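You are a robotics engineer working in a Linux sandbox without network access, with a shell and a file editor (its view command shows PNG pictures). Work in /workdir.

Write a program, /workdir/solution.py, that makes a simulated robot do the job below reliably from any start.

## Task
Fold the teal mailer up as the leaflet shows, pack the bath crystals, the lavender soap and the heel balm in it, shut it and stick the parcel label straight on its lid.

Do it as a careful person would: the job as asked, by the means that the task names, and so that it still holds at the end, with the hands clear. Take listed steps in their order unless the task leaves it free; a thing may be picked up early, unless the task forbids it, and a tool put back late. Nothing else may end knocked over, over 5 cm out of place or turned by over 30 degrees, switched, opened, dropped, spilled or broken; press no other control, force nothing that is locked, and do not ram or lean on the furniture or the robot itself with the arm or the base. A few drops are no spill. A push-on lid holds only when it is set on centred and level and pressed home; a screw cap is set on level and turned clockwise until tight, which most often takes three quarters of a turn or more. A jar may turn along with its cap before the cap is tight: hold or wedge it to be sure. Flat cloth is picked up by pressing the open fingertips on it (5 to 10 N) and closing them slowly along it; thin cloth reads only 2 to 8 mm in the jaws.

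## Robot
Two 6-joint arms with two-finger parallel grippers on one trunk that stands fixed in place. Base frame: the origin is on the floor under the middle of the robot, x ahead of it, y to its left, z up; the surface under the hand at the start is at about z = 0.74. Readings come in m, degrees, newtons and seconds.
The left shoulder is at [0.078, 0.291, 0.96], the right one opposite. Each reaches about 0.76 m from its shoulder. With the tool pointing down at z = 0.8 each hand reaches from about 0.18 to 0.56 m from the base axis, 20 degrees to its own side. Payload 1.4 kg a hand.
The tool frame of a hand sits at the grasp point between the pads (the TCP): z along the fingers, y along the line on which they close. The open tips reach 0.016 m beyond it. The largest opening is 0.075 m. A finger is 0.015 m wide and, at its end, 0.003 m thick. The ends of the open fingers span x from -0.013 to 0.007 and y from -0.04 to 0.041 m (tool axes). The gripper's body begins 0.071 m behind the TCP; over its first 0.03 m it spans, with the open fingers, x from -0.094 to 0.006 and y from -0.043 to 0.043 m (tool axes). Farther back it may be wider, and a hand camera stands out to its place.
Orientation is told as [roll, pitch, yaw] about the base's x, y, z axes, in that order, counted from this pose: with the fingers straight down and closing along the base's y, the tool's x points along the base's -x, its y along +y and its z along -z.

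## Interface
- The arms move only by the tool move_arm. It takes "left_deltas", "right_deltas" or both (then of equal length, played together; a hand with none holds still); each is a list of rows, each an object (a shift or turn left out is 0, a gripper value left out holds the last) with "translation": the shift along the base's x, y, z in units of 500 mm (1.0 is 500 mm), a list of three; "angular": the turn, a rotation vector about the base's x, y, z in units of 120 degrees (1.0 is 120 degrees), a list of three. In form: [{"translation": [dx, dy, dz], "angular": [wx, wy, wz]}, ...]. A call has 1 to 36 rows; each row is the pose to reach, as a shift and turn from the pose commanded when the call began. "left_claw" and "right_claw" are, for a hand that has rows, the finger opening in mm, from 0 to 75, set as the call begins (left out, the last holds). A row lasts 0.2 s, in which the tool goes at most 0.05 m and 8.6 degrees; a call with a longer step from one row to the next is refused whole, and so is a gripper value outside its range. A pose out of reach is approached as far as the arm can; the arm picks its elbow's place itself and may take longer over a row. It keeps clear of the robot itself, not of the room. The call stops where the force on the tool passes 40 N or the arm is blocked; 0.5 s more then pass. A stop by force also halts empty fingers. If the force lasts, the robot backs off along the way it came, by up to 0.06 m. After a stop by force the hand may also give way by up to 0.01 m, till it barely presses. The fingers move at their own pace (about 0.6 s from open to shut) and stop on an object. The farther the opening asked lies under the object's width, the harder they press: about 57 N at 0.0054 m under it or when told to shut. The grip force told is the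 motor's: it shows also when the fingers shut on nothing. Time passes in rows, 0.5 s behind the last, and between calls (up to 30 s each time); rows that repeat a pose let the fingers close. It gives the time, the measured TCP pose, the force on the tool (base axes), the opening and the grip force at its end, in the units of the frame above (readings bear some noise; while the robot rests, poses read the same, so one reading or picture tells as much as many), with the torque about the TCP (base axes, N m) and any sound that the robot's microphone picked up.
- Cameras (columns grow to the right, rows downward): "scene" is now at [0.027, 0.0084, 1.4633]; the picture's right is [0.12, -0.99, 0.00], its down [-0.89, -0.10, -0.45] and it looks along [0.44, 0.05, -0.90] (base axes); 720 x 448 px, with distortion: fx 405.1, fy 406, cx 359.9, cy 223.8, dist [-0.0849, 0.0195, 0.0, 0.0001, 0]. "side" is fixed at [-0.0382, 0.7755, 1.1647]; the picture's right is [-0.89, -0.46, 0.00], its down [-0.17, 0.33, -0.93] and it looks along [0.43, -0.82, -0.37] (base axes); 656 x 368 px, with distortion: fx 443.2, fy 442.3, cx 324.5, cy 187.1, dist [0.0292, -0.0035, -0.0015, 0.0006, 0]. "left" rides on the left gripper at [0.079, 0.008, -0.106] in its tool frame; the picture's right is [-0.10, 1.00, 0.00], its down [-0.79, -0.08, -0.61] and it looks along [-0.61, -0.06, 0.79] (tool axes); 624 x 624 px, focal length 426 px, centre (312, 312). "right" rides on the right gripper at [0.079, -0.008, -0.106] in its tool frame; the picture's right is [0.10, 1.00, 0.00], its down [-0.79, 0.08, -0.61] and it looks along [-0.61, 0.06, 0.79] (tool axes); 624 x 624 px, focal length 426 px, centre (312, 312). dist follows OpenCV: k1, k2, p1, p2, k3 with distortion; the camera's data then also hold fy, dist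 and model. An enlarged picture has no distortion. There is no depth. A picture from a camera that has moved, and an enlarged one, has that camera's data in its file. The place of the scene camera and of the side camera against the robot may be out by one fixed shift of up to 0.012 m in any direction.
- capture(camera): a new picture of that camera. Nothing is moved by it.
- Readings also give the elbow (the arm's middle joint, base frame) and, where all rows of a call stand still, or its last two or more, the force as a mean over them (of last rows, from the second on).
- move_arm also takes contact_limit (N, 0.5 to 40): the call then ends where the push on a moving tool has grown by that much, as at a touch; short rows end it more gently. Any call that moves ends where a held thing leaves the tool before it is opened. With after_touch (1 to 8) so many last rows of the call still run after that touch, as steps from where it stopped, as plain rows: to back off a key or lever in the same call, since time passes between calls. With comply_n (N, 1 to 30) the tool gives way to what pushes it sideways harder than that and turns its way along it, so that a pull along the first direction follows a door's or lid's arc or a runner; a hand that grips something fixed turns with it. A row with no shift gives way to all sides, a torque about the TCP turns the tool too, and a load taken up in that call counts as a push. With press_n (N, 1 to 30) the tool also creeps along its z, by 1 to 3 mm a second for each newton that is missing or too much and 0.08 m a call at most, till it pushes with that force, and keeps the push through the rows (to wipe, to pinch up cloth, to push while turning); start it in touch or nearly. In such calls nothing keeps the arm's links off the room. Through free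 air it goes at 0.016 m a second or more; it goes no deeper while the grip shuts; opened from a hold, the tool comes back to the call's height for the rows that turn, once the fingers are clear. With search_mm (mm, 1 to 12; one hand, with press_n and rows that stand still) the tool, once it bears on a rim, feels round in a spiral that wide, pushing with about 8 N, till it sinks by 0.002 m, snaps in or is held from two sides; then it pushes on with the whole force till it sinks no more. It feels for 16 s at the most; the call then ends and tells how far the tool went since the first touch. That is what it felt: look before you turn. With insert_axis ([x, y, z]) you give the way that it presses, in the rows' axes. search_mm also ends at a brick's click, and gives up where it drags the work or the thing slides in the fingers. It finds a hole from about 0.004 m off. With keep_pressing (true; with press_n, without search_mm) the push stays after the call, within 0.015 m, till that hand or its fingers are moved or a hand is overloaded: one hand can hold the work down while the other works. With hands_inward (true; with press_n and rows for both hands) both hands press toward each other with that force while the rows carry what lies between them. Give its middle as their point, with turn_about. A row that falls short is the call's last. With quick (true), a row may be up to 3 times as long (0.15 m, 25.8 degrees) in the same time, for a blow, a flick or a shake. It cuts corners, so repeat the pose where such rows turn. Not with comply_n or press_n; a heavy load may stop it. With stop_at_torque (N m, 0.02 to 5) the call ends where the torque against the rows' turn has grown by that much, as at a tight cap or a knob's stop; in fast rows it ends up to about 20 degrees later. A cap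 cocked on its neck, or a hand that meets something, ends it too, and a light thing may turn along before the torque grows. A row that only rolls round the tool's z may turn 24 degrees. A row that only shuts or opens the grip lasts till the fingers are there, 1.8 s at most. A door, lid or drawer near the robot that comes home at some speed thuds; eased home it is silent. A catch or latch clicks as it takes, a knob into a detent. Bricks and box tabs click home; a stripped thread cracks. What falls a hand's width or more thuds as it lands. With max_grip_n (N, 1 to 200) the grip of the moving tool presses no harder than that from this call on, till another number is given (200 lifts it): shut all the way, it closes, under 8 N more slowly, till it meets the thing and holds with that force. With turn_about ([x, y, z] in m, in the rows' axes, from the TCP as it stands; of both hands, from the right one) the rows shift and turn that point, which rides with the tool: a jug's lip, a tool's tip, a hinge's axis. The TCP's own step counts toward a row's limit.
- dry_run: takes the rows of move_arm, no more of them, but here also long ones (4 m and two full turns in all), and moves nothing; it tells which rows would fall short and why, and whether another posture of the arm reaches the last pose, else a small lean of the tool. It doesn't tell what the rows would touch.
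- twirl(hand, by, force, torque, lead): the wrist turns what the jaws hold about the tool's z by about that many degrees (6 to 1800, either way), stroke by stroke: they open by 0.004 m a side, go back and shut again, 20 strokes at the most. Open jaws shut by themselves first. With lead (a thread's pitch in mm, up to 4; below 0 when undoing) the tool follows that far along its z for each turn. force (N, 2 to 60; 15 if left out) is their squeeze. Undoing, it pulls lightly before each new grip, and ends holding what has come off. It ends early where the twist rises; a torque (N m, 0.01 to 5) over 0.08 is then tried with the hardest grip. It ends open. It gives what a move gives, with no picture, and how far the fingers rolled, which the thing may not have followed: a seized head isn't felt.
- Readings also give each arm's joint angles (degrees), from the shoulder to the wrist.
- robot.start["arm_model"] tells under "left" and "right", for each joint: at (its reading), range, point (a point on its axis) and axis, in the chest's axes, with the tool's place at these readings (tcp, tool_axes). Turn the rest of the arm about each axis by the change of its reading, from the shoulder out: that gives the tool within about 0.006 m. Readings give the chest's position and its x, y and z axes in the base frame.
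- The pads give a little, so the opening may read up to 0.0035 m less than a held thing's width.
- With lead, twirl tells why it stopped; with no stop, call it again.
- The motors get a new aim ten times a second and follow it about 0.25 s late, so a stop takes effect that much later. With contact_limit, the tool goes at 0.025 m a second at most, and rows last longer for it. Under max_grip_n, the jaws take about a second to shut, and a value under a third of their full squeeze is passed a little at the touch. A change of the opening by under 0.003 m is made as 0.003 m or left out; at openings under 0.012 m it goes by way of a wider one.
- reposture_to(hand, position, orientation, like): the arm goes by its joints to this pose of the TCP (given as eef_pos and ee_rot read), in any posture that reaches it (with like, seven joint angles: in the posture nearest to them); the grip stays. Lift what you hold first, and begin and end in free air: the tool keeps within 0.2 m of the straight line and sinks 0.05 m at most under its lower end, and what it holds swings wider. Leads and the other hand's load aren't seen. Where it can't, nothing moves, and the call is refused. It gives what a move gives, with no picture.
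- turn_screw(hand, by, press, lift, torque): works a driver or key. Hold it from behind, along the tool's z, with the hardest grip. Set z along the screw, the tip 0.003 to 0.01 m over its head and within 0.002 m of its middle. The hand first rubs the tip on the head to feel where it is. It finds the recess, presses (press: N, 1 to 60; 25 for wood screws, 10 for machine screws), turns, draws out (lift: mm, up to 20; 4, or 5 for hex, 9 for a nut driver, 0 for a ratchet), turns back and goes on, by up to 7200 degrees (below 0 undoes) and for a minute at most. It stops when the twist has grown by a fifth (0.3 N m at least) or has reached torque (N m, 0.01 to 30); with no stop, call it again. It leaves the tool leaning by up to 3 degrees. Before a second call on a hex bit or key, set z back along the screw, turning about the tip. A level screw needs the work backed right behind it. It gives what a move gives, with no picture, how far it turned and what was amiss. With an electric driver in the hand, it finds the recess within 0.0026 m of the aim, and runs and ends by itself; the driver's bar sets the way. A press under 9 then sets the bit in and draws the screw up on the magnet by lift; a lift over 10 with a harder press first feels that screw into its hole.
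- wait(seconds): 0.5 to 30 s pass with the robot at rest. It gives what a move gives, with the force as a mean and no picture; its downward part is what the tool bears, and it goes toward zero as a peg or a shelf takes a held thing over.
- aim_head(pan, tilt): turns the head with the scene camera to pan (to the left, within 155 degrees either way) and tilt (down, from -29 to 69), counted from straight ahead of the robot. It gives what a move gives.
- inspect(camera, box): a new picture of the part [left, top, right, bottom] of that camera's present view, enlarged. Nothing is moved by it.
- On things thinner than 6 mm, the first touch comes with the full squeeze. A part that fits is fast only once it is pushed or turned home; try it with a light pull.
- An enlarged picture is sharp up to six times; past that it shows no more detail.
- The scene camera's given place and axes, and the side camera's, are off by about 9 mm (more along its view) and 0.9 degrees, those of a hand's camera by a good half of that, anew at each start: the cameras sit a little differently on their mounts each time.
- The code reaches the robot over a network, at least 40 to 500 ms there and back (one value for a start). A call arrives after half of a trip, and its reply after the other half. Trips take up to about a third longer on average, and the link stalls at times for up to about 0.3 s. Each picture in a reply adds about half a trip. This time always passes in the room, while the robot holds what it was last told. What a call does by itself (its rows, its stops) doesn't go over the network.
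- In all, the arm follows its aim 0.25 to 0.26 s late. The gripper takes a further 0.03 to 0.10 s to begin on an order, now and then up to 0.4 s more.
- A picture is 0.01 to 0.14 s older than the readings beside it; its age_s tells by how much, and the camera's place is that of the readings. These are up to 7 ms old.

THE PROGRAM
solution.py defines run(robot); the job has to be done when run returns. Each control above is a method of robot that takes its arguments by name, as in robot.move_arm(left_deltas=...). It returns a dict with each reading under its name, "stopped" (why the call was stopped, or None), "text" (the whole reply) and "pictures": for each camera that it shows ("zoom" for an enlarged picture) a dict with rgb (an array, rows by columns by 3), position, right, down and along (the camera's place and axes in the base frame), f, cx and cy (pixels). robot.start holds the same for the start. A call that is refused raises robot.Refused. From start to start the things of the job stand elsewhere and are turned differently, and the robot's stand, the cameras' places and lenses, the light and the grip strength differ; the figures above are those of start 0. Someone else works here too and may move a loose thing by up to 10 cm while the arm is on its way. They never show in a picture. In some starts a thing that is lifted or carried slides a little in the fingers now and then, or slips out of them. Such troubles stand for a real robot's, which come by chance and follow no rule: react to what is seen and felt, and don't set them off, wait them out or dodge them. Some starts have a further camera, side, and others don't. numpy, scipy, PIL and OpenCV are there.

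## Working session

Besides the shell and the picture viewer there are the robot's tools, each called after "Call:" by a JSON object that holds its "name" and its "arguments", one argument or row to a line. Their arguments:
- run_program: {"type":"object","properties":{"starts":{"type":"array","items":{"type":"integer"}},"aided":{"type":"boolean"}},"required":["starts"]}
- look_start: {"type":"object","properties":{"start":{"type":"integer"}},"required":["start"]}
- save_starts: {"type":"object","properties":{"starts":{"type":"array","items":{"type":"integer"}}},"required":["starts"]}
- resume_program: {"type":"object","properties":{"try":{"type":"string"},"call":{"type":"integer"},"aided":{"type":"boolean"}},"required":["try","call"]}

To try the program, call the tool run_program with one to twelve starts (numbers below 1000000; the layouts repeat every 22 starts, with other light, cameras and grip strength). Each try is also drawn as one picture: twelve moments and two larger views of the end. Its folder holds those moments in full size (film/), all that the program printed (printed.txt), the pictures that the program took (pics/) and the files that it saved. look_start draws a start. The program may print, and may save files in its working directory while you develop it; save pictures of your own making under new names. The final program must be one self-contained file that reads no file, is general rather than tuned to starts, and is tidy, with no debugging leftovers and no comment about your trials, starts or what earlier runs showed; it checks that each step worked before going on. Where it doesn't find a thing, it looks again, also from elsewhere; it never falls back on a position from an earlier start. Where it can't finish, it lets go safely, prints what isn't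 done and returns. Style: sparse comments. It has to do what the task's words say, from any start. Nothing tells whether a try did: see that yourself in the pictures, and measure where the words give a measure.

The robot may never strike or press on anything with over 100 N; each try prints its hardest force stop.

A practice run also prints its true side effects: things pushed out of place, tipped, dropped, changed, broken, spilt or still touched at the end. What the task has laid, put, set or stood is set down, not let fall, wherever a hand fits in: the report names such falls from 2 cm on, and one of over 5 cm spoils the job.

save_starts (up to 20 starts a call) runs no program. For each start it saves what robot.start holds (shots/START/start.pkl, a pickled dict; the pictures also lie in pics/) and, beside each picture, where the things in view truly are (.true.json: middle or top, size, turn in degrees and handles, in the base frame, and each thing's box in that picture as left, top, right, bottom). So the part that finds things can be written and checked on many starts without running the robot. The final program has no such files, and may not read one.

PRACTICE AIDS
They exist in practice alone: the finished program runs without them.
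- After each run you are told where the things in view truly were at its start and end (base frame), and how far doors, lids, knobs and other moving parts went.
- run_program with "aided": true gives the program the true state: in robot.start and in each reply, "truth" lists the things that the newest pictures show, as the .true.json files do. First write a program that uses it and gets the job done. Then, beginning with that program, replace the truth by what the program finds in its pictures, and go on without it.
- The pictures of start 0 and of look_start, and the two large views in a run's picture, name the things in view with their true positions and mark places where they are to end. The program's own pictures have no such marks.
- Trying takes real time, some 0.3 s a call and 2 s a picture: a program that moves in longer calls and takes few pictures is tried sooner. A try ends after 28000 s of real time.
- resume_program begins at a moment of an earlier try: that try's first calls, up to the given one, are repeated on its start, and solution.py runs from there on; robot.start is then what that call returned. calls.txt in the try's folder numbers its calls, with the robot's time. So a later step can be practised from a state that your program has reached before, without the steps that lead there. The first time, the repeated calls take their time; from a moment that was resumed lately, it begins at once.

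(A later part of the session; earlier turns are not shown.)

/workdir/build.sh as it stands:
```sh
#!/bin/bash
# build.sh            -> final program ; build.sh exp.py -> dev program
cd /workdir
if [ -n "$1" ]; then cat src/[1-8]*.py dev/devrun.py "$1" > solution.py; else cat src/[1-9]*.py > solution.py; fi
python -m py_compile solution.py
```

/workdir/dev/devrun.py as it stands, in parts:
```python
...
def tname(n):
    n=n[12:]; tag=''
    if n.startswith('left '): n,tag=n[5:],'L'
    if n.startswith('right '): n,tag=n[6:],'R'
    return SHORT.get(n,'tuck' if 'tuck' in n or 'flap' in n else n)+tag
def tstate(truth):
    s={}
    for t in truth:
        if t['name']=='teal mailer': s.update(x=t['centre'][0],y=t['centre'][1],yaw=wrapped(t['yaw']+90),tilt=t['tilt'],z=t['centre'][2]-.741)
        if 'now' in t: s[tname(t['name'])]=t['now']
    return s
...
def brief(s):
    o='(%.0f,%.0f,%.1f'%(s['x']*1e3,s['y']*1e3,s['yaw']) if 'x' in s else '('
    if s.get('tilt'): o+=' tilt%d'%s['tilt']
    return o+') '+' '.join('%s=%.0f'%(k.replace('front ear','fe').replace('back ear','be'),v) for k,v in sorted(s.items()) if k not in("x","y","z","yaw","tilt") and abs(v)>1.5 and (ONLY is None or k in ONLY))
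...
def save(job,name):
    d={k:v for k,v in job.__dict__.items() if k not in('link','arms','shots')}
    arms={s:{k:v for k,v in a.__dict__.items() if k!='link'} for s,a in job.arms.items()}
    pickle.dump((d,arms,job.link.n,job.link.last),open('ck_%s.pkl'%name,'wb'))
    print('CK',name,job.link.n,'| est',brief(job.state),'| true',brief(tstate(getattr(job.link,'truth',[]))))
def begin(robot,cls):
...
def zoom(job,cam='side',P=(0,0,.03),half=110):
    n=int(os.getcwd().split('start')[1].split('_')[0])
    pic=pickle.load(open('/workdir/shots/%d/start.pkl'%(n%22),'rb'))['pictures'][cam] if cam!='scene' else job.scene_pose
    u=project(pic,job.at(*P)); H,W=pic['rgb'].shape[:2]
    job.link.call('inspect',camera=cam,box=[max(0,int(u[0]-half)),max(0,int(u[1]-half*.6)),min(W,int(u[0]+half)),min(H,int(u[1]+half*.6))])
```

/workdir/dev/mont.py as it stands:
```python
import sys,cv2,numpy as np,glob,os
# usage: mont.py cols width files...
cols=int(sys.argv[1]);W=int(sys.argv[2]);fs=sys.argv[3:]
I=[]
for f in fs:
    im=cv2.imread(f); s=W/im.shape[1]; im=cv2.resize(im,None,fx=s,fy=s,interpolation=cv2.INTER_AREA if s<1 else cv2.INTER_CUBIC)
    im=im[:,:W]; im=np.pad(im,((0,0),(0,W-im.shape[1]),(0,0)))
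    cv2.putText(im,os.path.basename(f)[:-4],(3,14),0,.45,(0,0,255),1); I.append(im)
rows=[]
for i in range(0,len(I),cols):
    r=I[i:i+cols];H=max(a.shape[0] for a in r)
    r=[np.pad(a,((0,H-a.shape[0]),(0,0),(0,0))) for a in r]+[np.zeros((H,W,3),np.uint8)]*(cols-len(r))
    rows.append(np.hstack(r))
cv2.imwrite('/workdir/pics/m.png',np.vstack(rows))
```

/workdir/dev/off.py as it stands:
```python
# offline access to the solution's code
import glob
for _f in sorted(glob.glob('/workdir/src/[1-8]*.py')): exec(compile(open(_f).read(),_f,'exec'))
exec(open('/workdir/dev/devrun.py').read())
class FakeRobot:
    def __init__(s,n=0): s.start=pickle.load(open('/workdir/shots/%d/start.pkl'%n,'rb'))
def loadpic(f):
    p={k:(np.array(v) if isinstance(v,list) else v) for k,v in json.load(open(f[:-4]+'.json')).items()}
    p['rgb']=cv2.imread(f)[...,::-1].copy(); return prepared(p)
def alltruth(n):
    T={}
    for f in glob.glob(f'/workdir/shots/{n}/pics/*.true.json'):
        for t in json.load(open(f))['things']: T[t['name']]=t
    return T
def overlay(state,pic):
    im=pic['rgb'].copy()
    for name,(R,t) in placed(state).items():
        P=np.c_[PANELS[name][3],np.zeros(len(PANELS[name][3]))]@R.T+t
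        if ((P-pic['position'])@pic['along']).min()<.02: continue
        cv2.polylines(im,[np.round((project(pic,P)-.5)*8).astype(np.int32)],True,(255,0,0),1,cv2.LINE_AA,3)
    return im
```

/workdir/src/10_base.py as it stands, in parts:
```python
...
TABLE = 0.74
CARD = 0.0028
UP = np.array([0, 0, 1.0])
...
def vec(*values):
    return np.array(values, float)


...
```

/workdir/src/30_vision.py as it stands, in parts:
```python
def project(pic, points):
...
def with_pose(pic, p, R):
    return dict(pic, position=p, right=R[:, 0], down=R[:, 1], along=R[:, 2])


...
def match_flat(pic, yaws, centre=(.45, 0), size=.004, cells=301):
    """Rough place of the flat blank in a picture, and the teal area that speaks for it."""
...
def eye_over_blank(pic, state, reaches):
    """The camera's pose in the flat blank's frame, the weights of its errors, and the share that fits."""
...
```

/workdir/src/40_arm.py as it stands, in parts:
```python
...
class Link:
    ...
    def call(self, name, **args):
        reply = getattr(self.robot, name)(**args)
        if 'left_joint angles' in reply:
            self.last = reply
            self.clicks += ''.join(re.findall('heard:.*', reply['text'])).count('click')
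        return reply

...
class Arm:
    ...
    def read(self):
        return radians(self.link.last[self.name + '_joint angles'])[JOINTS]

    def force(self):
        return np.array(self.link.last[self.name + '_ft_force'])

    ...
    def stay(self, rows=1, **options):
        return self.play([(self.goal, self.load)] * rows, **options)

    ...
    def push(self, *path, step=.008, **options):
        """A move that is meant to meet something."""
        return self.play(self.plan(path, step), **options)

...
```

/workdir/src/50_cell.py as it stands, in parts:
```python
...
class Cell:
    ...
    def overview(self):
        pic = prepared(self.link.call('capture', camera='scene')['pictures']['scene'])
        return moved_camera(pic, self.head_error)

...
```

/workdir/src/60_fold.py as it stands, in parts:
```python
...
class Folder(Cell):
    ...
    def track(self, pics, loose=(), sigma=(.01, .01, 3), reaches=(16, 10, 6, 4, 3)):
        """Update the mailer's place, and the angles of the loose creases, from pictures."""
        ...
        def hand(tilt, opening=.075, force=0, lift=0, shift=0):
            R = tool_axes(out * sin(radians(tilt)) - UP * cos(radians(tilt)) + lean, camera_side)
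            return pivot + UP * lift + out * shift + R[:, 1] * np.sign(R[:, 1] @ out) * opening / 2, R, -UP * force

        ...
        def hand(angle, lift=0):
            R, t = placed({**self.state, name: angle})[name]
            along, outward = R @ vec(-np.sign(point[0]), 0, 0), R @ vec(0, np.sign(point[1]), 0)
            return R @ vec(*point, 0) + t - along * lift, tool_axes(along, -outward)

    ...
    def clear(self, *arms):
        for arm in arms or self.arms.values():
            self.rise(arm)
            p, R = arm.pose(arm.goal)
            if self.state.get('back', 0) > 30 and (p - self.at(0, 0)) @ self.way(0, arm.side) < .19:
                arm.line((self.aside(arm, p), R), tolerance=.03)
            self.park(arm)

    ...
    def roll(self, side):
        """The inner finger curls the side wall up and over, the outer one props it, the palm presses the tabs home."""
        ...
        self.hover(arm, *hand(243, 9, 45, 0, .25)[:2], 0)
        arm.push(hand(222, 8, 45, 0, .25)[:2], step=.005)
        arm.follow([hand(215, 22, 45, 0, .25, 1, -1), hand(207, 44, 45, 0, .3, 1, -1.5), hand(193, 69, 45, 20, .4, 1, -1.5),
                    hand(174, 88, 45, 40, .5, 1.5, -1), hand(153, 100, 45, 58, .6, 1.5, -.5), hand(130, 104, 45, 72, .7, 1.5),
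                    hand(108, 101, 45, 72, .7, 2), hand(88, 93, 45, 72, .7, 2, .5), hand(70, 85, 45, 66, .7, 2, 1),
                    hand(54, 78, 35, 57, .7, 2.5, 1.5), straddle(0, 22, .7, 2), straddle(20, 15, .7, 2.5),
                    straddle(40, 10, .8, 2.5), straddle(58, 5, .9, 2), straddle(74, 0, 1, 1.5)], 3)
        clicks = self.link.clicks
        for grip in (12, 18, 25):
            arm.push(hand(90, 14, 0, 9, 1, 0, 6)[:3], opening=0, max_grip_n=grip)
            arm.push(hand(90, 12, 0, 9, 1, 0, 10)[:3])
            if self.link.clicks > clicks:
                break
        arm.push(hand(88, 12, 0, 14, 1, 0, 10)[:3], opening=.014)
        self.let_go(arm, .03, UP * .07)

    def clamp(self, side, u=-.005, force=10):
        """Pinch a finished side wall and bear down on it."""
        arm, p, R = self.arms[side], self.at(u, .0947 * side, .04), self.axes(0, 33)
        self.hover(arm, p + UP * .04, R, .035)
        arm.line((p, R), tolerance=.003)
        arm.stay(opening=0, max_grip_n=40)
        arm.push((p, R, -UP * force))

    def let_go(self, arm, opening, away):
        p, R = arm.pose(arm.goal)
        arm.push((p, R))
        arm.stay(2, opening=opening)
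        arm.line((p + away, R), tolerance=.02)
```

Call:
{"name": "resume_program", "arguments": {
  "try": "056_start0",
  "call": 291,
  "aided": true
}}

```text
start 0: the program ran to its end; ended at 849 s after 40 calls; force stops 0; side effects: none; picture: runs/059_start0/film.png
truly, at the start (base frame, m): teal mailer middle [0.345, 0.034, 0.741], turned -94.0 degrees; bath crystals middle [0.48, 0.276, 0.748], turned -140.0 degrees; teal mailer inside top [0.349, 0.034, 0.743], turned -94.0 degrees; lavender soap middle [0.407, 0.4, 0.748], turned 60.0 degrees; heel balm middle [0.299, -0.25, 0.748], turned -10.0 degrees; parcel label middle [0.506, -0.308, 0.815], turned -117.0 degrees; teal mailer right front ear middle [0.249, -0.081, 0.741], turned to -0.0 degrees (shut 90.0, open 0.0); teal mailer right outer wall middle [0.338, -0.096, 0.741], turned to -0.0 degrees (shut 90.0, open 0.0); teal mailer right wall top middle [0.335, -0.13, 0.741], turned to 0.0 degrees (shut 90.0, open 0.0); teal mailer front wall middle [0.255, 0.04, 0.741], turned to 0.0 degrees (shut 90.0, open 0.0); teal mailer left front ear middle [0.264, 0.161, 0.741], turned to -0.0 degrees (shut 90.0, open 0.0); teal mailer left outer wall middle [0.353, 0.164, 0.741], turned to -0.0 degrees (shut 90.0, open 0.0); teal mailer right inner wall middle [0.333, -0.165, 0.741], turned to 0.0 degrees (shut 90.0, open 0.0); teal mailer left wall top middle [0.356, 0.199, 0.741], turned to 0.0 degrees (shut 90.0, open 0.0); teal mailer left inner wall middle [0.358, 0.233, 0.741], turned to 0.0 degrees (shut 90.0, open 0.0); teal mailer right back ear middle [0.427, -0.092, 0.741], turned to 0.0 degrees (shut 90.0, open 0.0)
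truly, at the end (base frame, m): teal mailer middle [0.372, 0.019, 0.779], turned -91.0 degrees; bath crystals middle [0.48, 0.276, 0.748], turned -140.0 degrees; teal mailer inside top [0.376, 0.019, 0.778], turned -91.0 degrees; lavender soap middle [0.407, 0.4, 0.748], turned 60.0 degrees; heel balm middle [0.299, -0.25, 0.748], turned -10.0 degrees; parcel label middle [0.506, -0.308, 0.815], turned -117.0 degrees; teal mailer right inner wall middle [0.373, -0.179, 0.786], turned to 13.8 degrees (shut 90.0, open 0.0); teal mailer left wall top middle [0.408, 0.157, 0.819], turned to 45.8 degrees (shut 90.0, open 0.0); label feeder middle [0.536, -0.324, 0.777], turned -117.0 degrees; teal mailer left front ear middle [0.367, 0.116, 0.829], turned to 87.4 degrees (shut 90.0, open 0.0); teal mailer left outer wall middle [0.39, 0.138, 0.798], turned to 50.0 degrees (shut 90.0, open 0.0); teal mailer right wall top middle [0.369, -0.145, 0.78], turned to 0.7 degrees (shut 90.0, open 0.0); teal mailer left inner wall middle [0.417, 0.128, 0.831], turned to 61.4 degrees (shut 90.0, open 0.0); teal mailer right outer wall middle [0.369, -0.111, 0.78], turned to 0.2 degrees (shut 90.0, open 0.0); teal mailer right front ear middle [0.363, -0.075, 0.829], turned to 91.1 degrees (shut 90.0, open 0.0); teal mailer left back ear middle [0.45, 0.113, 0.768], turned to 89.6 degrees (shut 90.0, open 0.0)
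truly, parts that move: teal mailer right front ear turns from 90 (shut) to 0 (open) degrees: -0 at the start, -0 to 91.3 on the way, 91.1 at the end; teal mailer right outer wall turns from 90 (shut) to 0 (open) degrees: -0 at the start, -0 to 0.2 on the way, 0.2 at the end; teal mailer right wall top turns from 90 (shut) to 0 (open) degrees: 0 at the start, 0 to 0.7 on the way, 0.7 at the end; teal mailer front wall turns from 90 (shut) to 0 (open) degrees: 0 at the start, 0 to 84.2 on the way, 81.7 at the end; teal mailer left front ear turns from 90 (shut) to 0 (open) degrees: -0 at the start, -0 to 91.9 on the way, 87.4 at the end; teal mailer left outer wall turns from 90 (shut) to 0 (open) degrees: -0 at the start, -0 to 90.6 on the way, 50 at the end; teal mailer right inner wall turns from 90 (shut) to 0 (open) degrees: 0 at the start, 0 to 13.8 on the way, 13.8 at the end; teal mailer left wall top turns from 90 (shut) to 0 (open) degrees: 0 at the start, 0 to 92.1 on the way, 45.8 at the end
 6,217,23 F0,2,0 w0.0  (359,20,1.0) innerL=24 topL=5
296 l 5,207,44 at 7,206,47 F1,3,-0 w0.0  (359,20,1.0) innerL=29 outerL=9 topL=8
297 l 5,200,62 at 6,198,62 F1,1,-2 w19.8  (359,20,2.0) innerL=32 outerL=20 topL=10
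298 l 5,188,74 at 5,187,74 F1,2,-1 w39.8  (358,19,2.0) innerL=31 outerL=33 topL=10
299 l 5,174,79 at 4,172,80 F1,2,-0 w57.9  (358,19,2.0) innerL=34 outerL=44 topL=11
300 l 5,155,79 at 4,156,77 F0,2,1 w71.7  (358,19,2.0) innerL=30 outerL=60 topL=9
301 l 5,133,76 at 1,132,72 F-1,1,0 w71.7  (358,19,2.0) innerL=26 outerL=77 topL=7
302 l 5,113,68 at 2,111,68 F-2,1,2 w71.7  (358,19,2.0) innerL=25 outerL=90 topL=7
303 l 5,93,62 at 4,96,59 F-2,4,3 w65.8  (358,19,2.0) innerL=37 outerL=90 topL=30
304 l 5,77,62 at 10,76,65 F0,2,0 w56.8  (358,19,2.0) innerL=37 outerL=91 topL=41
305 l 5,72,55 at 9,70,57 F-1,2,1 w59.6  (358,19,2.0) innerL=38 outerL=90 topL=56
306 l 5,74,44 at 4,71,42 F-0,2,3 w53.9  (358,18,2.0) innerL=40 outerL=90 topL=76
307 l 9,78,33 at 3,76,30 F-0,0,2 w44.9  (358,17,3.0) innerL=45 outerL=90 topL=90
308 l 12,83,26 at 7,82,24 F-1,-0,2 w31.0  (358,17,3.0) innerL=62 outerL=89 topL=92
309 l 16,89,23 at 16,86,23 F0,-0,0 w22.2 stopped in row 2 (left hand): the held thing left the tool; the commanded pose is now the measured one (362,18,0.0) innerL=79 outerL=90 topL=86
310 r 22,-95,37 at 17,-98,34 F1,-1,8 w2.0  (362,19,0.0) innerL=79 outerL=89 topL=86
311 l 16,89,23 at 16,87,22 F-1,0,2 w22.2  (362,19,0.0) innerL=79 outerL=89 topL=86
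312 l 16,95,14 at 16,87,20 F-5,1,15 w20.2  (362,19,0.0) innerL=85 outerL=90 topL=81
313 l 16,95,12 at 15,88,15 F-4,1,15 w20.2  (362,19,0.0) innerL=87 outerL=89 topL=81
314 l 16,95,14 at 18,89,16 F0,0,6 w15.8  (362,19,0.0) innerL=100 outerL=90 topL=72
315 l 16,95,12 at 15,93,14 F-4,1,20 w10.3  (362,18,0.0) innerL=109 outerL=90 topL=69
316 l 16,95,14 at 18,93,16 F-1,-1,7 w8.8  (362,18,0.0) innerL=110 outerL=90 topL=70
317 l 16,95,12 at 16,93,15 F-4,1,16 w8.8  (362,18,0.0) innerL=110 outerL=90 topL=70
318 l 16,95,12 at 15,91,14 F-1,1,19 w14.1  (362,19,0.0) innerL=109 outerL=90 topL=70
319 l 16,95,12 at 18,92,16 F-4,1,9 w13.9  (362,19,0.0) innerL=109 outerL=90 topL=70
320 l 16,95,12 at 18,90,17 F0,1,0 w29.9  (362,19,0.0) innerL=109 outerL=90 topL=70
321 l 16,95,82 at 15,95,79 F-1,0,-0 w29.9  (362,19,0.0) innerL=109 outerL=90 topL=70
holder [-1.4 -0.6 10.5]
track (358,21,1.6) innerL=90 outerL=90 topL=90 0.114
CK left 331 | est (358,21,1.6) innerL=90 outerL=90 topL=90 | true (372,19,-1.0 tilt39) innerL=61 outerL=50 topL=46
```

```bash
cd /workdir; sed -n 17,32p runs/059_start0/printed.txt | cut -c1-200
```

```text
308 l 12,83,26 at 7,82,24 F-1,-0,2 w31.0  (358,17,3.0) innerL=62 outerL=89 topL=92
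309 l 16,89,23 at 16,86,23 F0,-0,0 w22.2 stopped in row 2 (left hand): the held thing left the tool; the commanded pose is now the measured one (362,18,0.0) innerL=79 outerL=90 topL=86
310 r 22,-95,37 at 17,-98,34 F1,-1,8 w2.0  (362,19,0.0) innerL=79 outerL=89 topL=86
311 l 16,89,23 at 16,87,22 F-1,0,2 w22.2  (362,19,0.0) innerL=79 outerL=89 topL=86
312 l 16,95,14 at 16,87,20 F-5,1,15 w20.2  (362,19,0.0) innerL=85 outerL=90 topL=81
313 l 16,95,12 at 15,88,15 F-4,1,15 w20.2  (362,19,0.0) innerL=87 outerL=89 topL=81
314 l 16,95,14 at 18,89,16 F0,0,6 w15.8  (362,19,0.0) innerL=100 outerL=90 topL=72
315 l 16,95,12 at 15,93,14 F-4,1,20 w10.3  (362,18,0.0) innerL=109 outerL=90 topL=69
316 l 16,95,14 at 18,93,16 F-1,-1,7 w8.8  (362,18,0.0) innerL=110 outerL=90 topL=70
317 l 16,95,12 at 16,93,15 F-4,1,16 w8.8  (362,18,0.0) innerL=110 outerL=90 topL=70
318 l 16,95,12 at 15,91,14 F-1,1,19 w14.1  (362,19,0.0) innerL=109 outerL=90 topL=70
319 l 16,95,12 at 18,92,16 F-4,1,9 w13.9  (362,19,0.0) innerL=109 outerL=90 topL=70
320 l 16,95,12 at 18,90,17 F0,1,0 w29.9  (362,19,0.0) innerL=109 outerL=90 topL=70
321 l 16,95,82 at 15,95,79 F-1,0,-0 w29.9  (362,19,0.0) innerL=109 outerL=90 topL=70
holder [-1.4 -0.6 10.5]
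track (358,21,1.6) innerL=90 outerL=90 topL=90 0.114
```

```bash
cd /workdir; ls runs/018_start0/pics | head -50 | tr '\n' ' '; ls runs/*/pics/*zoom.png | wc -l; cat dev/dbg.py | head -25
```

```text
000_left.json 000_left.png 000_right.json 000_right.png 000_scene.json 000_scene.png 000_side.json 000_side.png 006_scene.json 006_scene.png 010_left.json 010_left.png 014_left.json 014_left.png 018_left.json 018_left.png 022_left.json 022_left.png 025_left.json 025_left.png 029_left.json 029_left.png 033_left.json 033_left.png 037_left.json 037_left.png 043_right.json 043_right.png 047_right.json 047_right.png 051_right.json 051_right.png 055_right.json 055_right.png 059_right.json 059_right.png 063_right.json 063_right.png 067_right.json 067_right.png 071_right.json 071_right.png 074_scene.json 074_scene.png 080_scene.json 080_scene.png 094_zoom.json 094_zoom.png 102_zoom.json 102_zoom.png 119
def overlay(state,pic,f=None):
    im=pic['rgb'].copy()
    for name,(R,t) in placed(state).items():
        P=np.c_[PANELS[name][3],np.zeros(len(PANELS[name][3]))]@R.T+t
        if ((P-pic['position'])@pic['along']).min()<.02: continue
        cv2.polylines(im,[np.round((project(pic,P)-.5)*8).astype(np.int32)],True,(255,0,0),1,cv2.LINE_AA,3)
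    if f: cv2.imwrite(f,im[...,::-1])
    return im
SHORT={'front wall':'front','back wall':'back','lid':'lid','front ear':'fear','back ear':'bear','outer wall':'outer','wall top':'top','inner wall':'inner','lid wing':'wing'}
def tname(n):
    n=n[12:]; tag=''
    if n.startswith('left '): n,tag=n[5:],'L'
    if n.startswith('right '): n,tag=n[6:],'R'
    return SHORT.get(n,'tuck' if 'tuck' in n or 'flap' in n else n)+tag
def tstate(truth):
    s={}
    for t in truth:
        if t['name']=='teal mailer': s.update(x=t['centre'][0],y=t['centre'][1],yaw=t['yaw']+90,tilt=t['tilt'])
        if 'now' in t: s[tname(t['name'])]=t['now']
    return s
def tflat(truth):
    s=tstate(truth); T={tname(t['name']):t for t in truth if 'pivot' in t}
    if 'innerL' in T and 'innerR' in T:
        d=np.array(T['innerL']['handles'][0])-T['innerR']['handles'][0]; s['yaw']=np.degrees(np.arctan2(d[1],d[0]))-90
    return s
```

```bash
cd /workdir; cat > dev/t.py <<'E'
exec(open('/workdir/dev/off.py').read())
tiles=[]
for n in ('010_left','018_left','022_left','033_left'):
    pic=loadpic('/workdir/runs/018_start0/pics/%s.png'%n)
    st=match_flat(pic,np.arange(-20,20,2))[1]
    p,R,_,share=eye_over_blank(pic,st,(40,28,20,14,10,6,4,3,3))
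    pic=with_pose(pic,p+vec(0,0,TABLE),R); print(share,p)
    u,v=np.meshgrid(np.arange(-.065,.065,.0002),np.arange(.075,.245,.0002),indexing='ij')
    uv=project(pic,np.stack([u,v,np.full_like(u,TABLE+CARD)],-1)).astype(np.float32)-.5
    im=cv2.remap(pic['rgb'],uv[...,0],uv[...,1],cv2.INTER_CUBIC)
    for vv in (90,98,161.3,168,228.5): im[:25,int((vv-75)*5)]=(255,0,0); im[300:350,int((vv-75)*5)]=(255,0,0)
    tiles.append(im[:,:850])
cv2.imwrite('pics/m.png',np.vstack([np.hstack(tiles[:2]),np.hstack(tiles[2:])])[...,::-1])
E
python dev/t.py
```

```text
0.8138297872340425 [-0.1648  0.0559  0.3046]
0.6299559471365639 [-0.1314 -0.0389  0.2414]
0.8543307086614174 [-0.1907  0.0584  0.1893]
0.59 [0.0989 0.1882 0.237 ]
```

View /workdir/pics/m.png

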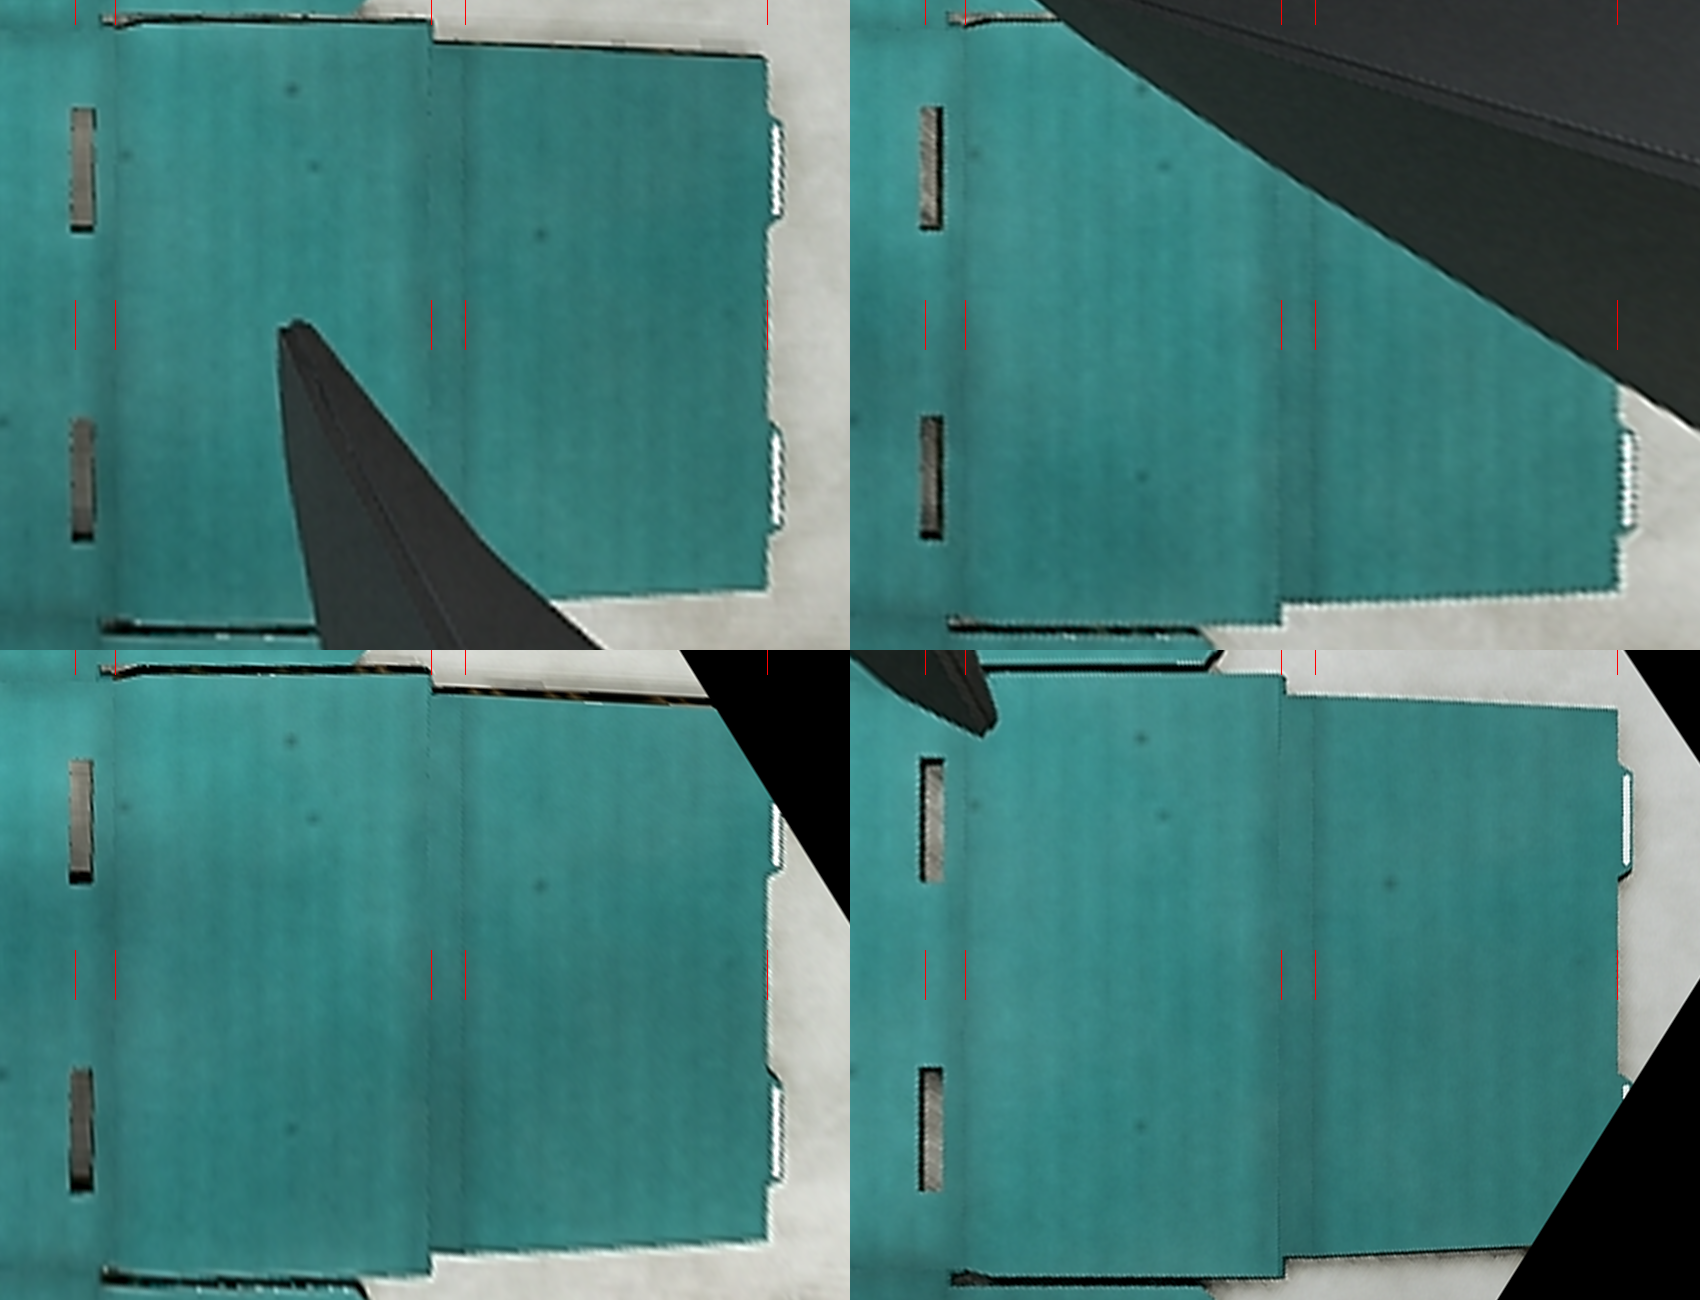

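```bash
cd /workdir; cat > dev/e.py <<'E'
RESUME='056_start0/ck_up.pkl'
def run(robot):
    job=begin(robot,Folder); L,R=job.arms[1],job.arms[-1]
    T={}
    for cam in ('left','right','side','scene'):
        job.link.call('capture',camera=cam)
        for t in job.link.truth: T[t['name']]=t
    print(brief(tstate(T.values())))
    for t in T.values():
        if 'now' in t: print(tname(t['name']),t['now'],t['centre'],t['pivot'])
    zoom(job,'side',(0,.09,.04),60)
E
./build.sh dev/e.py
```

```text
(no output)
```

Call:
{"name": "resume_program", "arguments": {
  "try": "059_start0",
  "call": 318,
  "aided": true
}}

```text
start 0: the program ran to its end; ended at 828 s after 5 calls; force stops 0; side effects: gift box right back ear is still touched; gift box left roll is still touched; picture: runs/060_start0/film.png
truly, at the start (base frame, m): teal mailer middle [0.345, 0.034, 0.741], turned -94.0 degrees; bath crystals middle [0.48, 0.276, 0.748], turned -140.0 degrees; teal mailer inside top [0.349, 0.034, 0.743], turned -94.0 degrees; lavender soap middle [0.407, 0.4, 0.748], turned 60.0 degrees; heel balm middle [0.299, -0.25, 0.748], turned -10.0 degrees; parcel label middle [0.506, -0.308, 0.815], turned -117.0 degrees; teal mailer right front ear middle [0.249, -0.081, 0.741], turned to -0.0 degrees (shut 90.0, open 0.0); teal mailer right outer wall middle [0.338, -0.096, 0.741], turned to -0.0 degrees (shut 90.0, open 0.0); teal mailer right wall top middle [0.335, -0.13, 0.741], turned to 0.0 degrees (shut 90.0, open 0.0); teal mailer front wall middle [0.255, 0.04, 0.741], turned to 0.0 degrees (shut 90.0, open 0.0); teal mailer left front ear middle [0.264, 0.161, 0.741], turned to -0.0 degrees (shut 90.0, open 0.0); teal mailer left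 outer wall middle [0.353, 0.164, 0.741], turned to -0.0 degrees (shut 90.0, open 0.0); teal mailer right inner wall middle [0.333, -0.165, 0.741], turned to 0.0 degrees (shut 90.0, open 0.0); teal mailer left wall top middle [0.356, 0.199, 0.741], turned to 0.0 degrees (shut 90.0, open 0.0); teal mailer left inner wall middle [0.358, 0.233, 0.741], turned to 0.0 degrees (shut 90.0, open 0.0); teal mailer right back ear middle [0.427, -0.092, 0.741], turned to 0.0 degrees (shut 90.0, open 0.0)
truly, at the end (base frame, m): teal mailer middle [0.362, 0.019, 0.741], turned -90.0 degrees; bath crystals middle [0.48, 0.276, 0.748], turned -140.0 degrees; teal mailer inside top [0.366, 0.019, 0.743], turned -90.0 degrees; lavender soap middle [0.407, 0.4, 0.748], turned 60.0 degrees; heel balm middle [0.299, -0.25, 0.748], turned -10.0 degrees; parcel label middle [0.506, -0.308, 0.815], turned -117.0 degrees; teal mailer left outer wall middle [0.362, 0.117, 0.773], turned to 89.9 degrees (shut 90.0, open 0.0); teal mailer left inner wall middle [0.362, 0.11, 0.776], turned to 108.9 degrees (shut 90.0, open 0.0); teal mailer right back ear middle [0.397, -0.076, 0.773], turned to 89.8 degrees (shut 90.0, open 0.0); teal mailer left wall top middle [0.362, 0.114, 0.806], turned to 69.7 degrees (shut 90.0, open 0.0); teal mailer left front ear middle [0.326, 0.113, 0.774], turned to 89.9 degrees (shut 90.0, open 0.0); teal mailer right front ear middle [0.326, -0.076, 0.774], turned to 91.3 degrees (shut 90.0, open 0.0); teal mailer right outer wall middle [0.363, -0.111, 0.742], turned to 0.1 degrees (shut 90.0, open 0.0); teal mailer right wall top middle [0.363, -0.146, 0.742], turned to 0.7 degrees (shut 90.0, open 0.0); teal mailer right lid wing middle [0.428, -0.092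, 0.862], turned to 1.1 degrees (shut 90.0, open 0.0); teal mailer back wall middle [0.423, 0.019, 0.773], turned to 86.7 degrees (shut 90.0, open 0.0)
truly, parts that move: teal mailer right front ear turns from 90 (shut) to 0 (open) degrees: -0 at the start, -0 to 91.3 on the way, 91.3 at the end; teal mailer right outer wall turns from 90 (shut) to 0 (open) degrees: -0 at the start, -0 to 0.1 on the way, 0.1 at the end; teal mailer right wall top turns from 90 (shut) to 0 (open) degrees: 0 at the start, 0 to 0.7 on the way, 0.7 at the end; teal mailer front wall turns from 90 (shut) to 0 (open) degrees: 0 at the start, 0 to 83.9 on the way, 83.9 at the end; teal mailer left front ear turns from 90 (shut) to 0 (open) degrees: -0 at the start, -0 to 91.9 on the way, 89.9 at the end; teal mailer left outer wall turns from 90 (shut) to 0 (open) degrees: -0 at the start, -0 to 90.6 on the way, 89.9 at the end; teal mailer right inner wall turns from 90 (shut) to 0 (open) degrees: 0 at the start, 0 to 13.8 on the way, 13.8 at the end; teal mailer left wall top turns from 90 (shut) to 0 (open) degrees: 0 at the start, 0 to 92.1 on the way, 69.7 at the end
(362,19,0.0) back=87 beL=90 beR=90 feL=90 feR=91 innerL=109 innerR=14 outerL=90 topL=70
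outerL 89.9 [0.362, 0.117, 0.773] [0.362, 0.117, 0.741]
innerL 109.0 [0.362, 0.11, 0.776] [0.362, 0.111, 0.807]
back earR 89.8 [0.397, -0.076, 0.773] [0.423, -0.076, 0.774]
back earL 89.9 [0.396, 0.114, 0.773] [0.423, 0.114, 0.774]
topL 69.7 [0.362, 0.114, 0.806] [0.362, 0.117, 0.805]
front earL 89.9 [0.326, 0.113, 0.774] [0.299, 0.113, 0.774]
front earR 91.3 [0.326, -0.076, 0.774] [0.3, -0.077, 0.774]
outerR 0.1 [0.363, -0.111, 0.742] [0.362, -0.08, 0.741]
topR 0.7 [0.363, -0.146, 0.742] [0.363, -0.143, 0.742]
wingR 1.1 [0.428, -0.092, 0.862] [0.428, -0.068, 0.86]
back 86.7 [0.423, 0.019, 0.773] [0.421, 0.019, 0.741]
innerR 13.8 [0.363, -0.18, 0.749] [0.363, -0.15, 0.742]
```

```bash
cd /workdir; ls runs/060_start0/pics; python dev/mont.py 2 800 $(ls runs/060_start0/pics/*{left,right,zoom}.png | tail -3)
```

```text
380_left.json
380_left.png
381_right.json
381_right.png
383_side.json
383_side.png
384_scene.json
384_scene.png
385_zoom.json
385_zoom.png
```

View /workdir/pics/m.png

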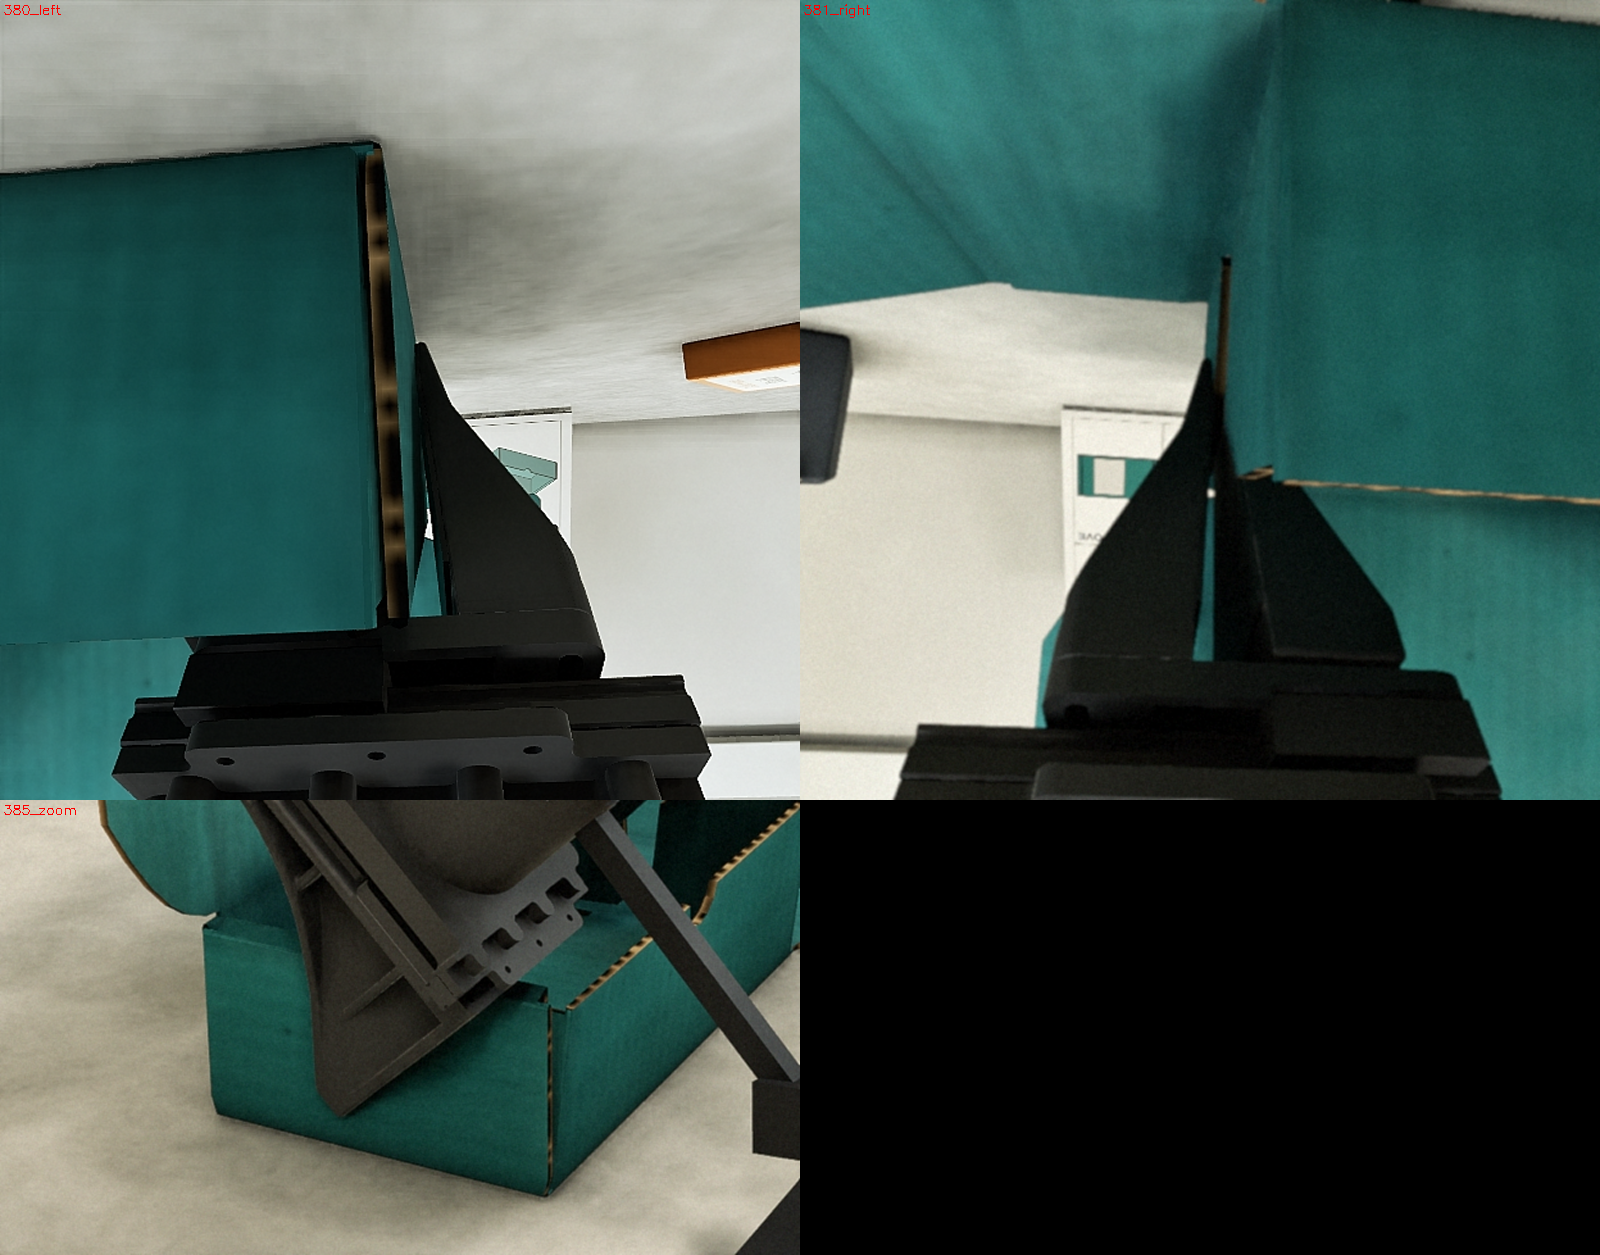

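```bash
cd /workdir; python - <<'E'
s=open('/workdir/src/60_fold.py').read()
a=s.index("        for grip in (12, 18, 25):")
b=s.index("        self.let_go(arm, .03, UP * .07)")
s=s[:a]+'''        for grip in (9, 6, 4):
            arm.push(hand(90, 18, 0, 9, 1)[:3], opening=0, max_grip_n=35)
            arm.push(hand(90, 14, 0, 9, 1, 0, 8)[:3])
            arm.push(hand(90, 12, 0, 9, 1, 0, 10)[:3], max_grip_n=grip)
            arm.stay(3)
            if self.link.clicks > clicks:
                break
'''+s[b:]
open('/workdir/src/60_fold.py','w').write(s)
E
cat > dev/e.py <<'E'
RESUME='056_start0/ck_up.pkl'
ONLY=["topL","outerL","innerL"]
def run(robot):
    job=begin(robot,Folder); L,R=job.arms[1],job.arms[-1]
    job.verbose=True
    job.roll(1); print("holder",R.force())
    job.verbose=False
    if not job.link.clicks: return
    job.state.update({'outerL':90,'topL':90,'innerL':90,'back':90,'front':90})
    job.clear(L)
    job.let_go(R,.02,UP*.05)
    job.clear(R)
    job.track([job.overview()])
    save(job,'left')
    ONLY[:]=['topR','outerR','innerR']
    job.verbose=True
    job.clamp(1)
    job.roll(-1)
    job.verbose=False
    job.clear(R)
    job.let_go(L,.035,UP*.05)
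    job.clear()
    job.state.update({'outerR':90,'topR':90,'innerR':90})
    job.track([job.overview()])
    save(job,'walls')
E
./build.sh dev/e.py
```

```text
(no output)
```

Call:
{"name": "resume_program", "arguments": {
  "try": "056_start0",
  "call": 291,
  "aided": true
}}

```text
start 0: the program ran to its end; ended at 925 s after 89 calls; force stops 1, the hardest at 41 N; side effects: none; picture: runs/061_start0/film.png
truly, at the start (base frame, m): teal mailer middle [0.345, 0.034, 0.741], turned -94.0 degrees; bath crystals middle [0.48, 0.276, 0.748], turned -140.0 degrees; teal mailer inside top [0.349, 0.034, 0.743], turned -94.0 degrees; lavender soap middle [0.407, 0.4, 0.748], turned 60.0 degrees; heel balm middle [0.299, -0.25, 0.748], turned -10.0 degrees; parcel label middle [0.506, -0.308, 0.815], turned -117.0 degrees; teal mailer right front ear middle [0.249, -0.081, 0.741], turned to -0.0 degrees (shut 90.0, open 0.0); teal mailer right outer wall middle [0.338, -0.096, 0.741], turned to -0.0 degrees (shut 90.0, open 0.0); teal mailer right wall top middle [0.335, -0.13, 0.741], turned to 0.0 degrees (shut 90.0, open 0.0); teal mailer front wall middle [0.255, 0.04, 0.741], turned to 0.0 degrees (shut 90.0, open 0.0); teal mailer left front ear middle [0.264, 0.161, 0.741], turned to -0.0 degrees (shut 90.0, open 0.0); teal mailer left outer wall middle [0.353, 0.164, 0.741], turned to -0.0 degrees (shut 90.0, open 0.0); teal mailer right inner wall middle [0.333, -0.165, 0.741], turned to 0.0 degrees (shut 90.0, open 0.0); teal mailer left wall top middle [0.356, 0.199, 0.741], turned to 0.0 degrees (shut 90.0, open 0.0); teal mailer left inner wall middle [0.358, 0.233, 0.741], turned to 0.0 degrees (shut 90.0, open 0.0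); teal mailer right back ear middle [0.427, -0.092, 0.741], turned to 0.0 degrees (shut 90.0, open 0.0)
truly, at the end (base frame, m): teal mailer middle [0.351, 0.035, 0.741], turned -87.0 degrees; bath crystals middle [0.48, 0.276, 0.748], turned -140.0 degrees; teal mailer inside top [0.355, 0.035, 0.743], turned -87.0 degrees; lavender soap middle [0.407, 0.4, 0.748], turned 60.0 degrees; heel balm middle [0.299, -0.25, 0.748], turned -10.0 degrees; parcel label middle [0.506, -0.307, 0.815], turned -118.0 degrees; teal mailer left lid wing middle [0.405, 0.148, 0.863], turned to 0.6 degrees (shut 90.0, open 0.0); teal mailer left wall top middle [0.347, 0.13, 0.805], turned to 79.7 degrees (shut 90.0, open 0.0); label feeder middle [0.536, -0.323, 0.777], turned -118.0 degrees; teal mailer left front ear middle [0.313, 0.128, 0.773], turned to 89.5 degrees (shut 90.0, open 0.0); teal mailer right inner wall middle [0.361, -0.163, 0.749], turned to 13.8 degrees (shut 90.0, open 0.0); teal mailer left outer wall middle [0.346, 0.133, 0.773], turned to 89.6 degrees (shut 90.0, open 0.0); teal mailer left inner wall middle [0.347, 0.126, 0.775], turned to 99.6 degrees (shut 90.0, open 0.0); teal mailer left back ear middle [0.379, 0.131, 0.772], turned to 89.5 degrees (shut 90.0, open 0.0); teal mailer right wall top middle [0.359, -0.13, 0.742], turned to 0.7 degrees (shut 90.0, open 0.0); teal mailer right lid wing middle [0.415, -0.073, 0.863], turned to 1.1 degrees (shut 90.0, open 0.0)
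truly, parts that move: teal mailer right front ear turns from 90 (shut) to 0 (open) degrees: -0 at the start, -0 to 91.7 on the way, 89.1 at the end; teal mailer right outer wall turns from 90 (shut) to 0 (open) degrees: -0 at the start, -0 to 0.1 on the way, 0 at the end; teal mailer right wall top turns from 90 (shut) to 0 (open) degrees: 0 at the start, 0 to 0.7 on the way, 0.7 at the end; teal mailer front wall turns from 90 (shut) to 0 (open) degrees: 0 at the start, 0 to 88.1 on the way, 87.9 at the end; teal mailer left front ear turns from 90 (shut) to 0 (open) degrees: -0 at the start, -0 to 92.1 on the way, 89.5 at the end; teal mailer left outer wall turns from 90 (shut) to 0 (open) degrees: -0 at the start, -0 to 90.6 on the way, 89.6 at the end; teal mailer right inner wall turns from 90 (shut) to 0 (open) degrees: 0 at the start, 0 to 13.8 on the way, 13.8 at the end; teal mailer left wall top turns from 90 (shut) to 0 (open) degrees: 0 at the start, 0 to 91.7 on the way, 79.7 at the end
 F1,0,-1 w71.9  (363,17,0.0) innerR=14 stops so far: 1, the hardest at 41 N
345 r 5,-133,76 at 4,-132,75 F-1,-1,2 w71.9  (363,17,0.0)  stops so far: 1, the hardest at 41 N
346 r 5,-113,68 at 2,-112,64 F-1,-1,1 w71.9  (363,17,0.0)  stops so far: 1, the hardest at 41 N
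347 r 5,-93,62 at 2,-93,56 F-1,-1,1 w66.0  (363,17,0.0)  stops so far: 1, the hardest at 41 N
348 r 5,-77,62 at 4,-74,59 F-0,-0,-1 w57.0  (363,17,0.0)  stops so far: 1, the hardest at 41 N
349 r 5,-72,55 at 2,-71,52 F-0,-1,0 w57.0  (363,17,0.0)  stops so far: 1, the hardest at 41 N
350 r 5,-74,44 at 1,-73,38 F-1,-2,0 w53.9  (363,17,0.0)  stops so far: 1, the hardest at 41 N
351 r 9,-78,33 at 5,-75,29 F0,-1,1 w45.1  (363,17,0.0)  stops so far: 1, the hardest at 41 N
352 r 12,-83,26 at 13,-78,26 F0,-0,1 w33.0  (363,17,0.0)  stops so far: 1, the hardest at 41 N
353 r 16,-89,23 at 17,-84,23 F-1,-1,1 w22.0  (363,17,0.0)  stops so far: 1, the hardest at 41 N
354 r 16,-95,18 at 17,-96,15 F-2,-1,0 w2.2  (364,18,1.0)  stops so far: 1, the hardest at 41 N
355 r 16,-95,14 at 15,-96,12 F-5,-1,13 w2.2  (364,18,1.0)  stops so far: 1, the hardest at 41 N
356 r 16,-95,12 at 14,-96,8 F-3,-1,13 w2.9  (364,18,1.0)  stops so far: 1, the hardest at 41 N
357 r 16,-95,12 at 14,-96,9 F-3,-1,16 w2.9  (364,18,1.0)  stops so far: 1, the hardest at 41 N
358 r 16,-95,18 at 16,-95,12 F-0,-1,-2 w2.4  (364,18,1.0)  stops so far: 1, the hardest at 41 N
359 r 16,-95,14 at 14,-95,9 F-1,-1,10 w2.4  (364,18,1.0)  stops so far: 1, the hardest at 41 N
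360 r 16,-95,12 at 14,-96,8 F-2,-1,16 w2.9  (364,18,1.0)  stops so far: 1, the hardest at 41 N
361 r 16,-95,12 at 14,-96,8 F-1,-1,17 w2.9  (364,18,1.0)  stops so far: 1, the hardest at 41 N
362 r 16,-95,18 at 16,-95,12 F1,-0,-2 w2.2  (364,18,1.0)  stops so far: 1, the hardest at 41 N
363 r 16,-95,14 at 14,-96,8 F-1,-1,10 w2.4  (364,18,1.0)  stops so far: 1, the hardest at 41 N
364 r 16,-95,12 at 13,-94,7 F-0,-1,16 w2.9  (364,18,1.0)  stops so far: 1, the hardest at 41 N
365 r 16,-95,12 at 13,-95,7 F-2,-1,18 w2.9  (364,18,1.0)  stops so far: 1, the hardest at 41 N
366 r 16,-95,12 at 16,-96,10 F-3,-1,6 w2.9  (364,18,1.0)  stops so far: 1, the hardest at 41 N
367 r 16,-95,12 at 16,-95,10 F-1,0,-0 w29.7  (364,18,1.0)  stops so far: 1, the hardest at 41 N
368 r 16,-95,82 at 17,-94,78 F1,0,-1 w29.7  (364,18,1.0)  stops so far: 1, the hardest at 41 N
track (350,35,3.0) innerR=90 outerR=90 topR=90 0.757
CK walls 380 | est (350,35,3.0) innerR=90 outerR=90 topR=90 | true (351,35,3.0) innerR=14
```

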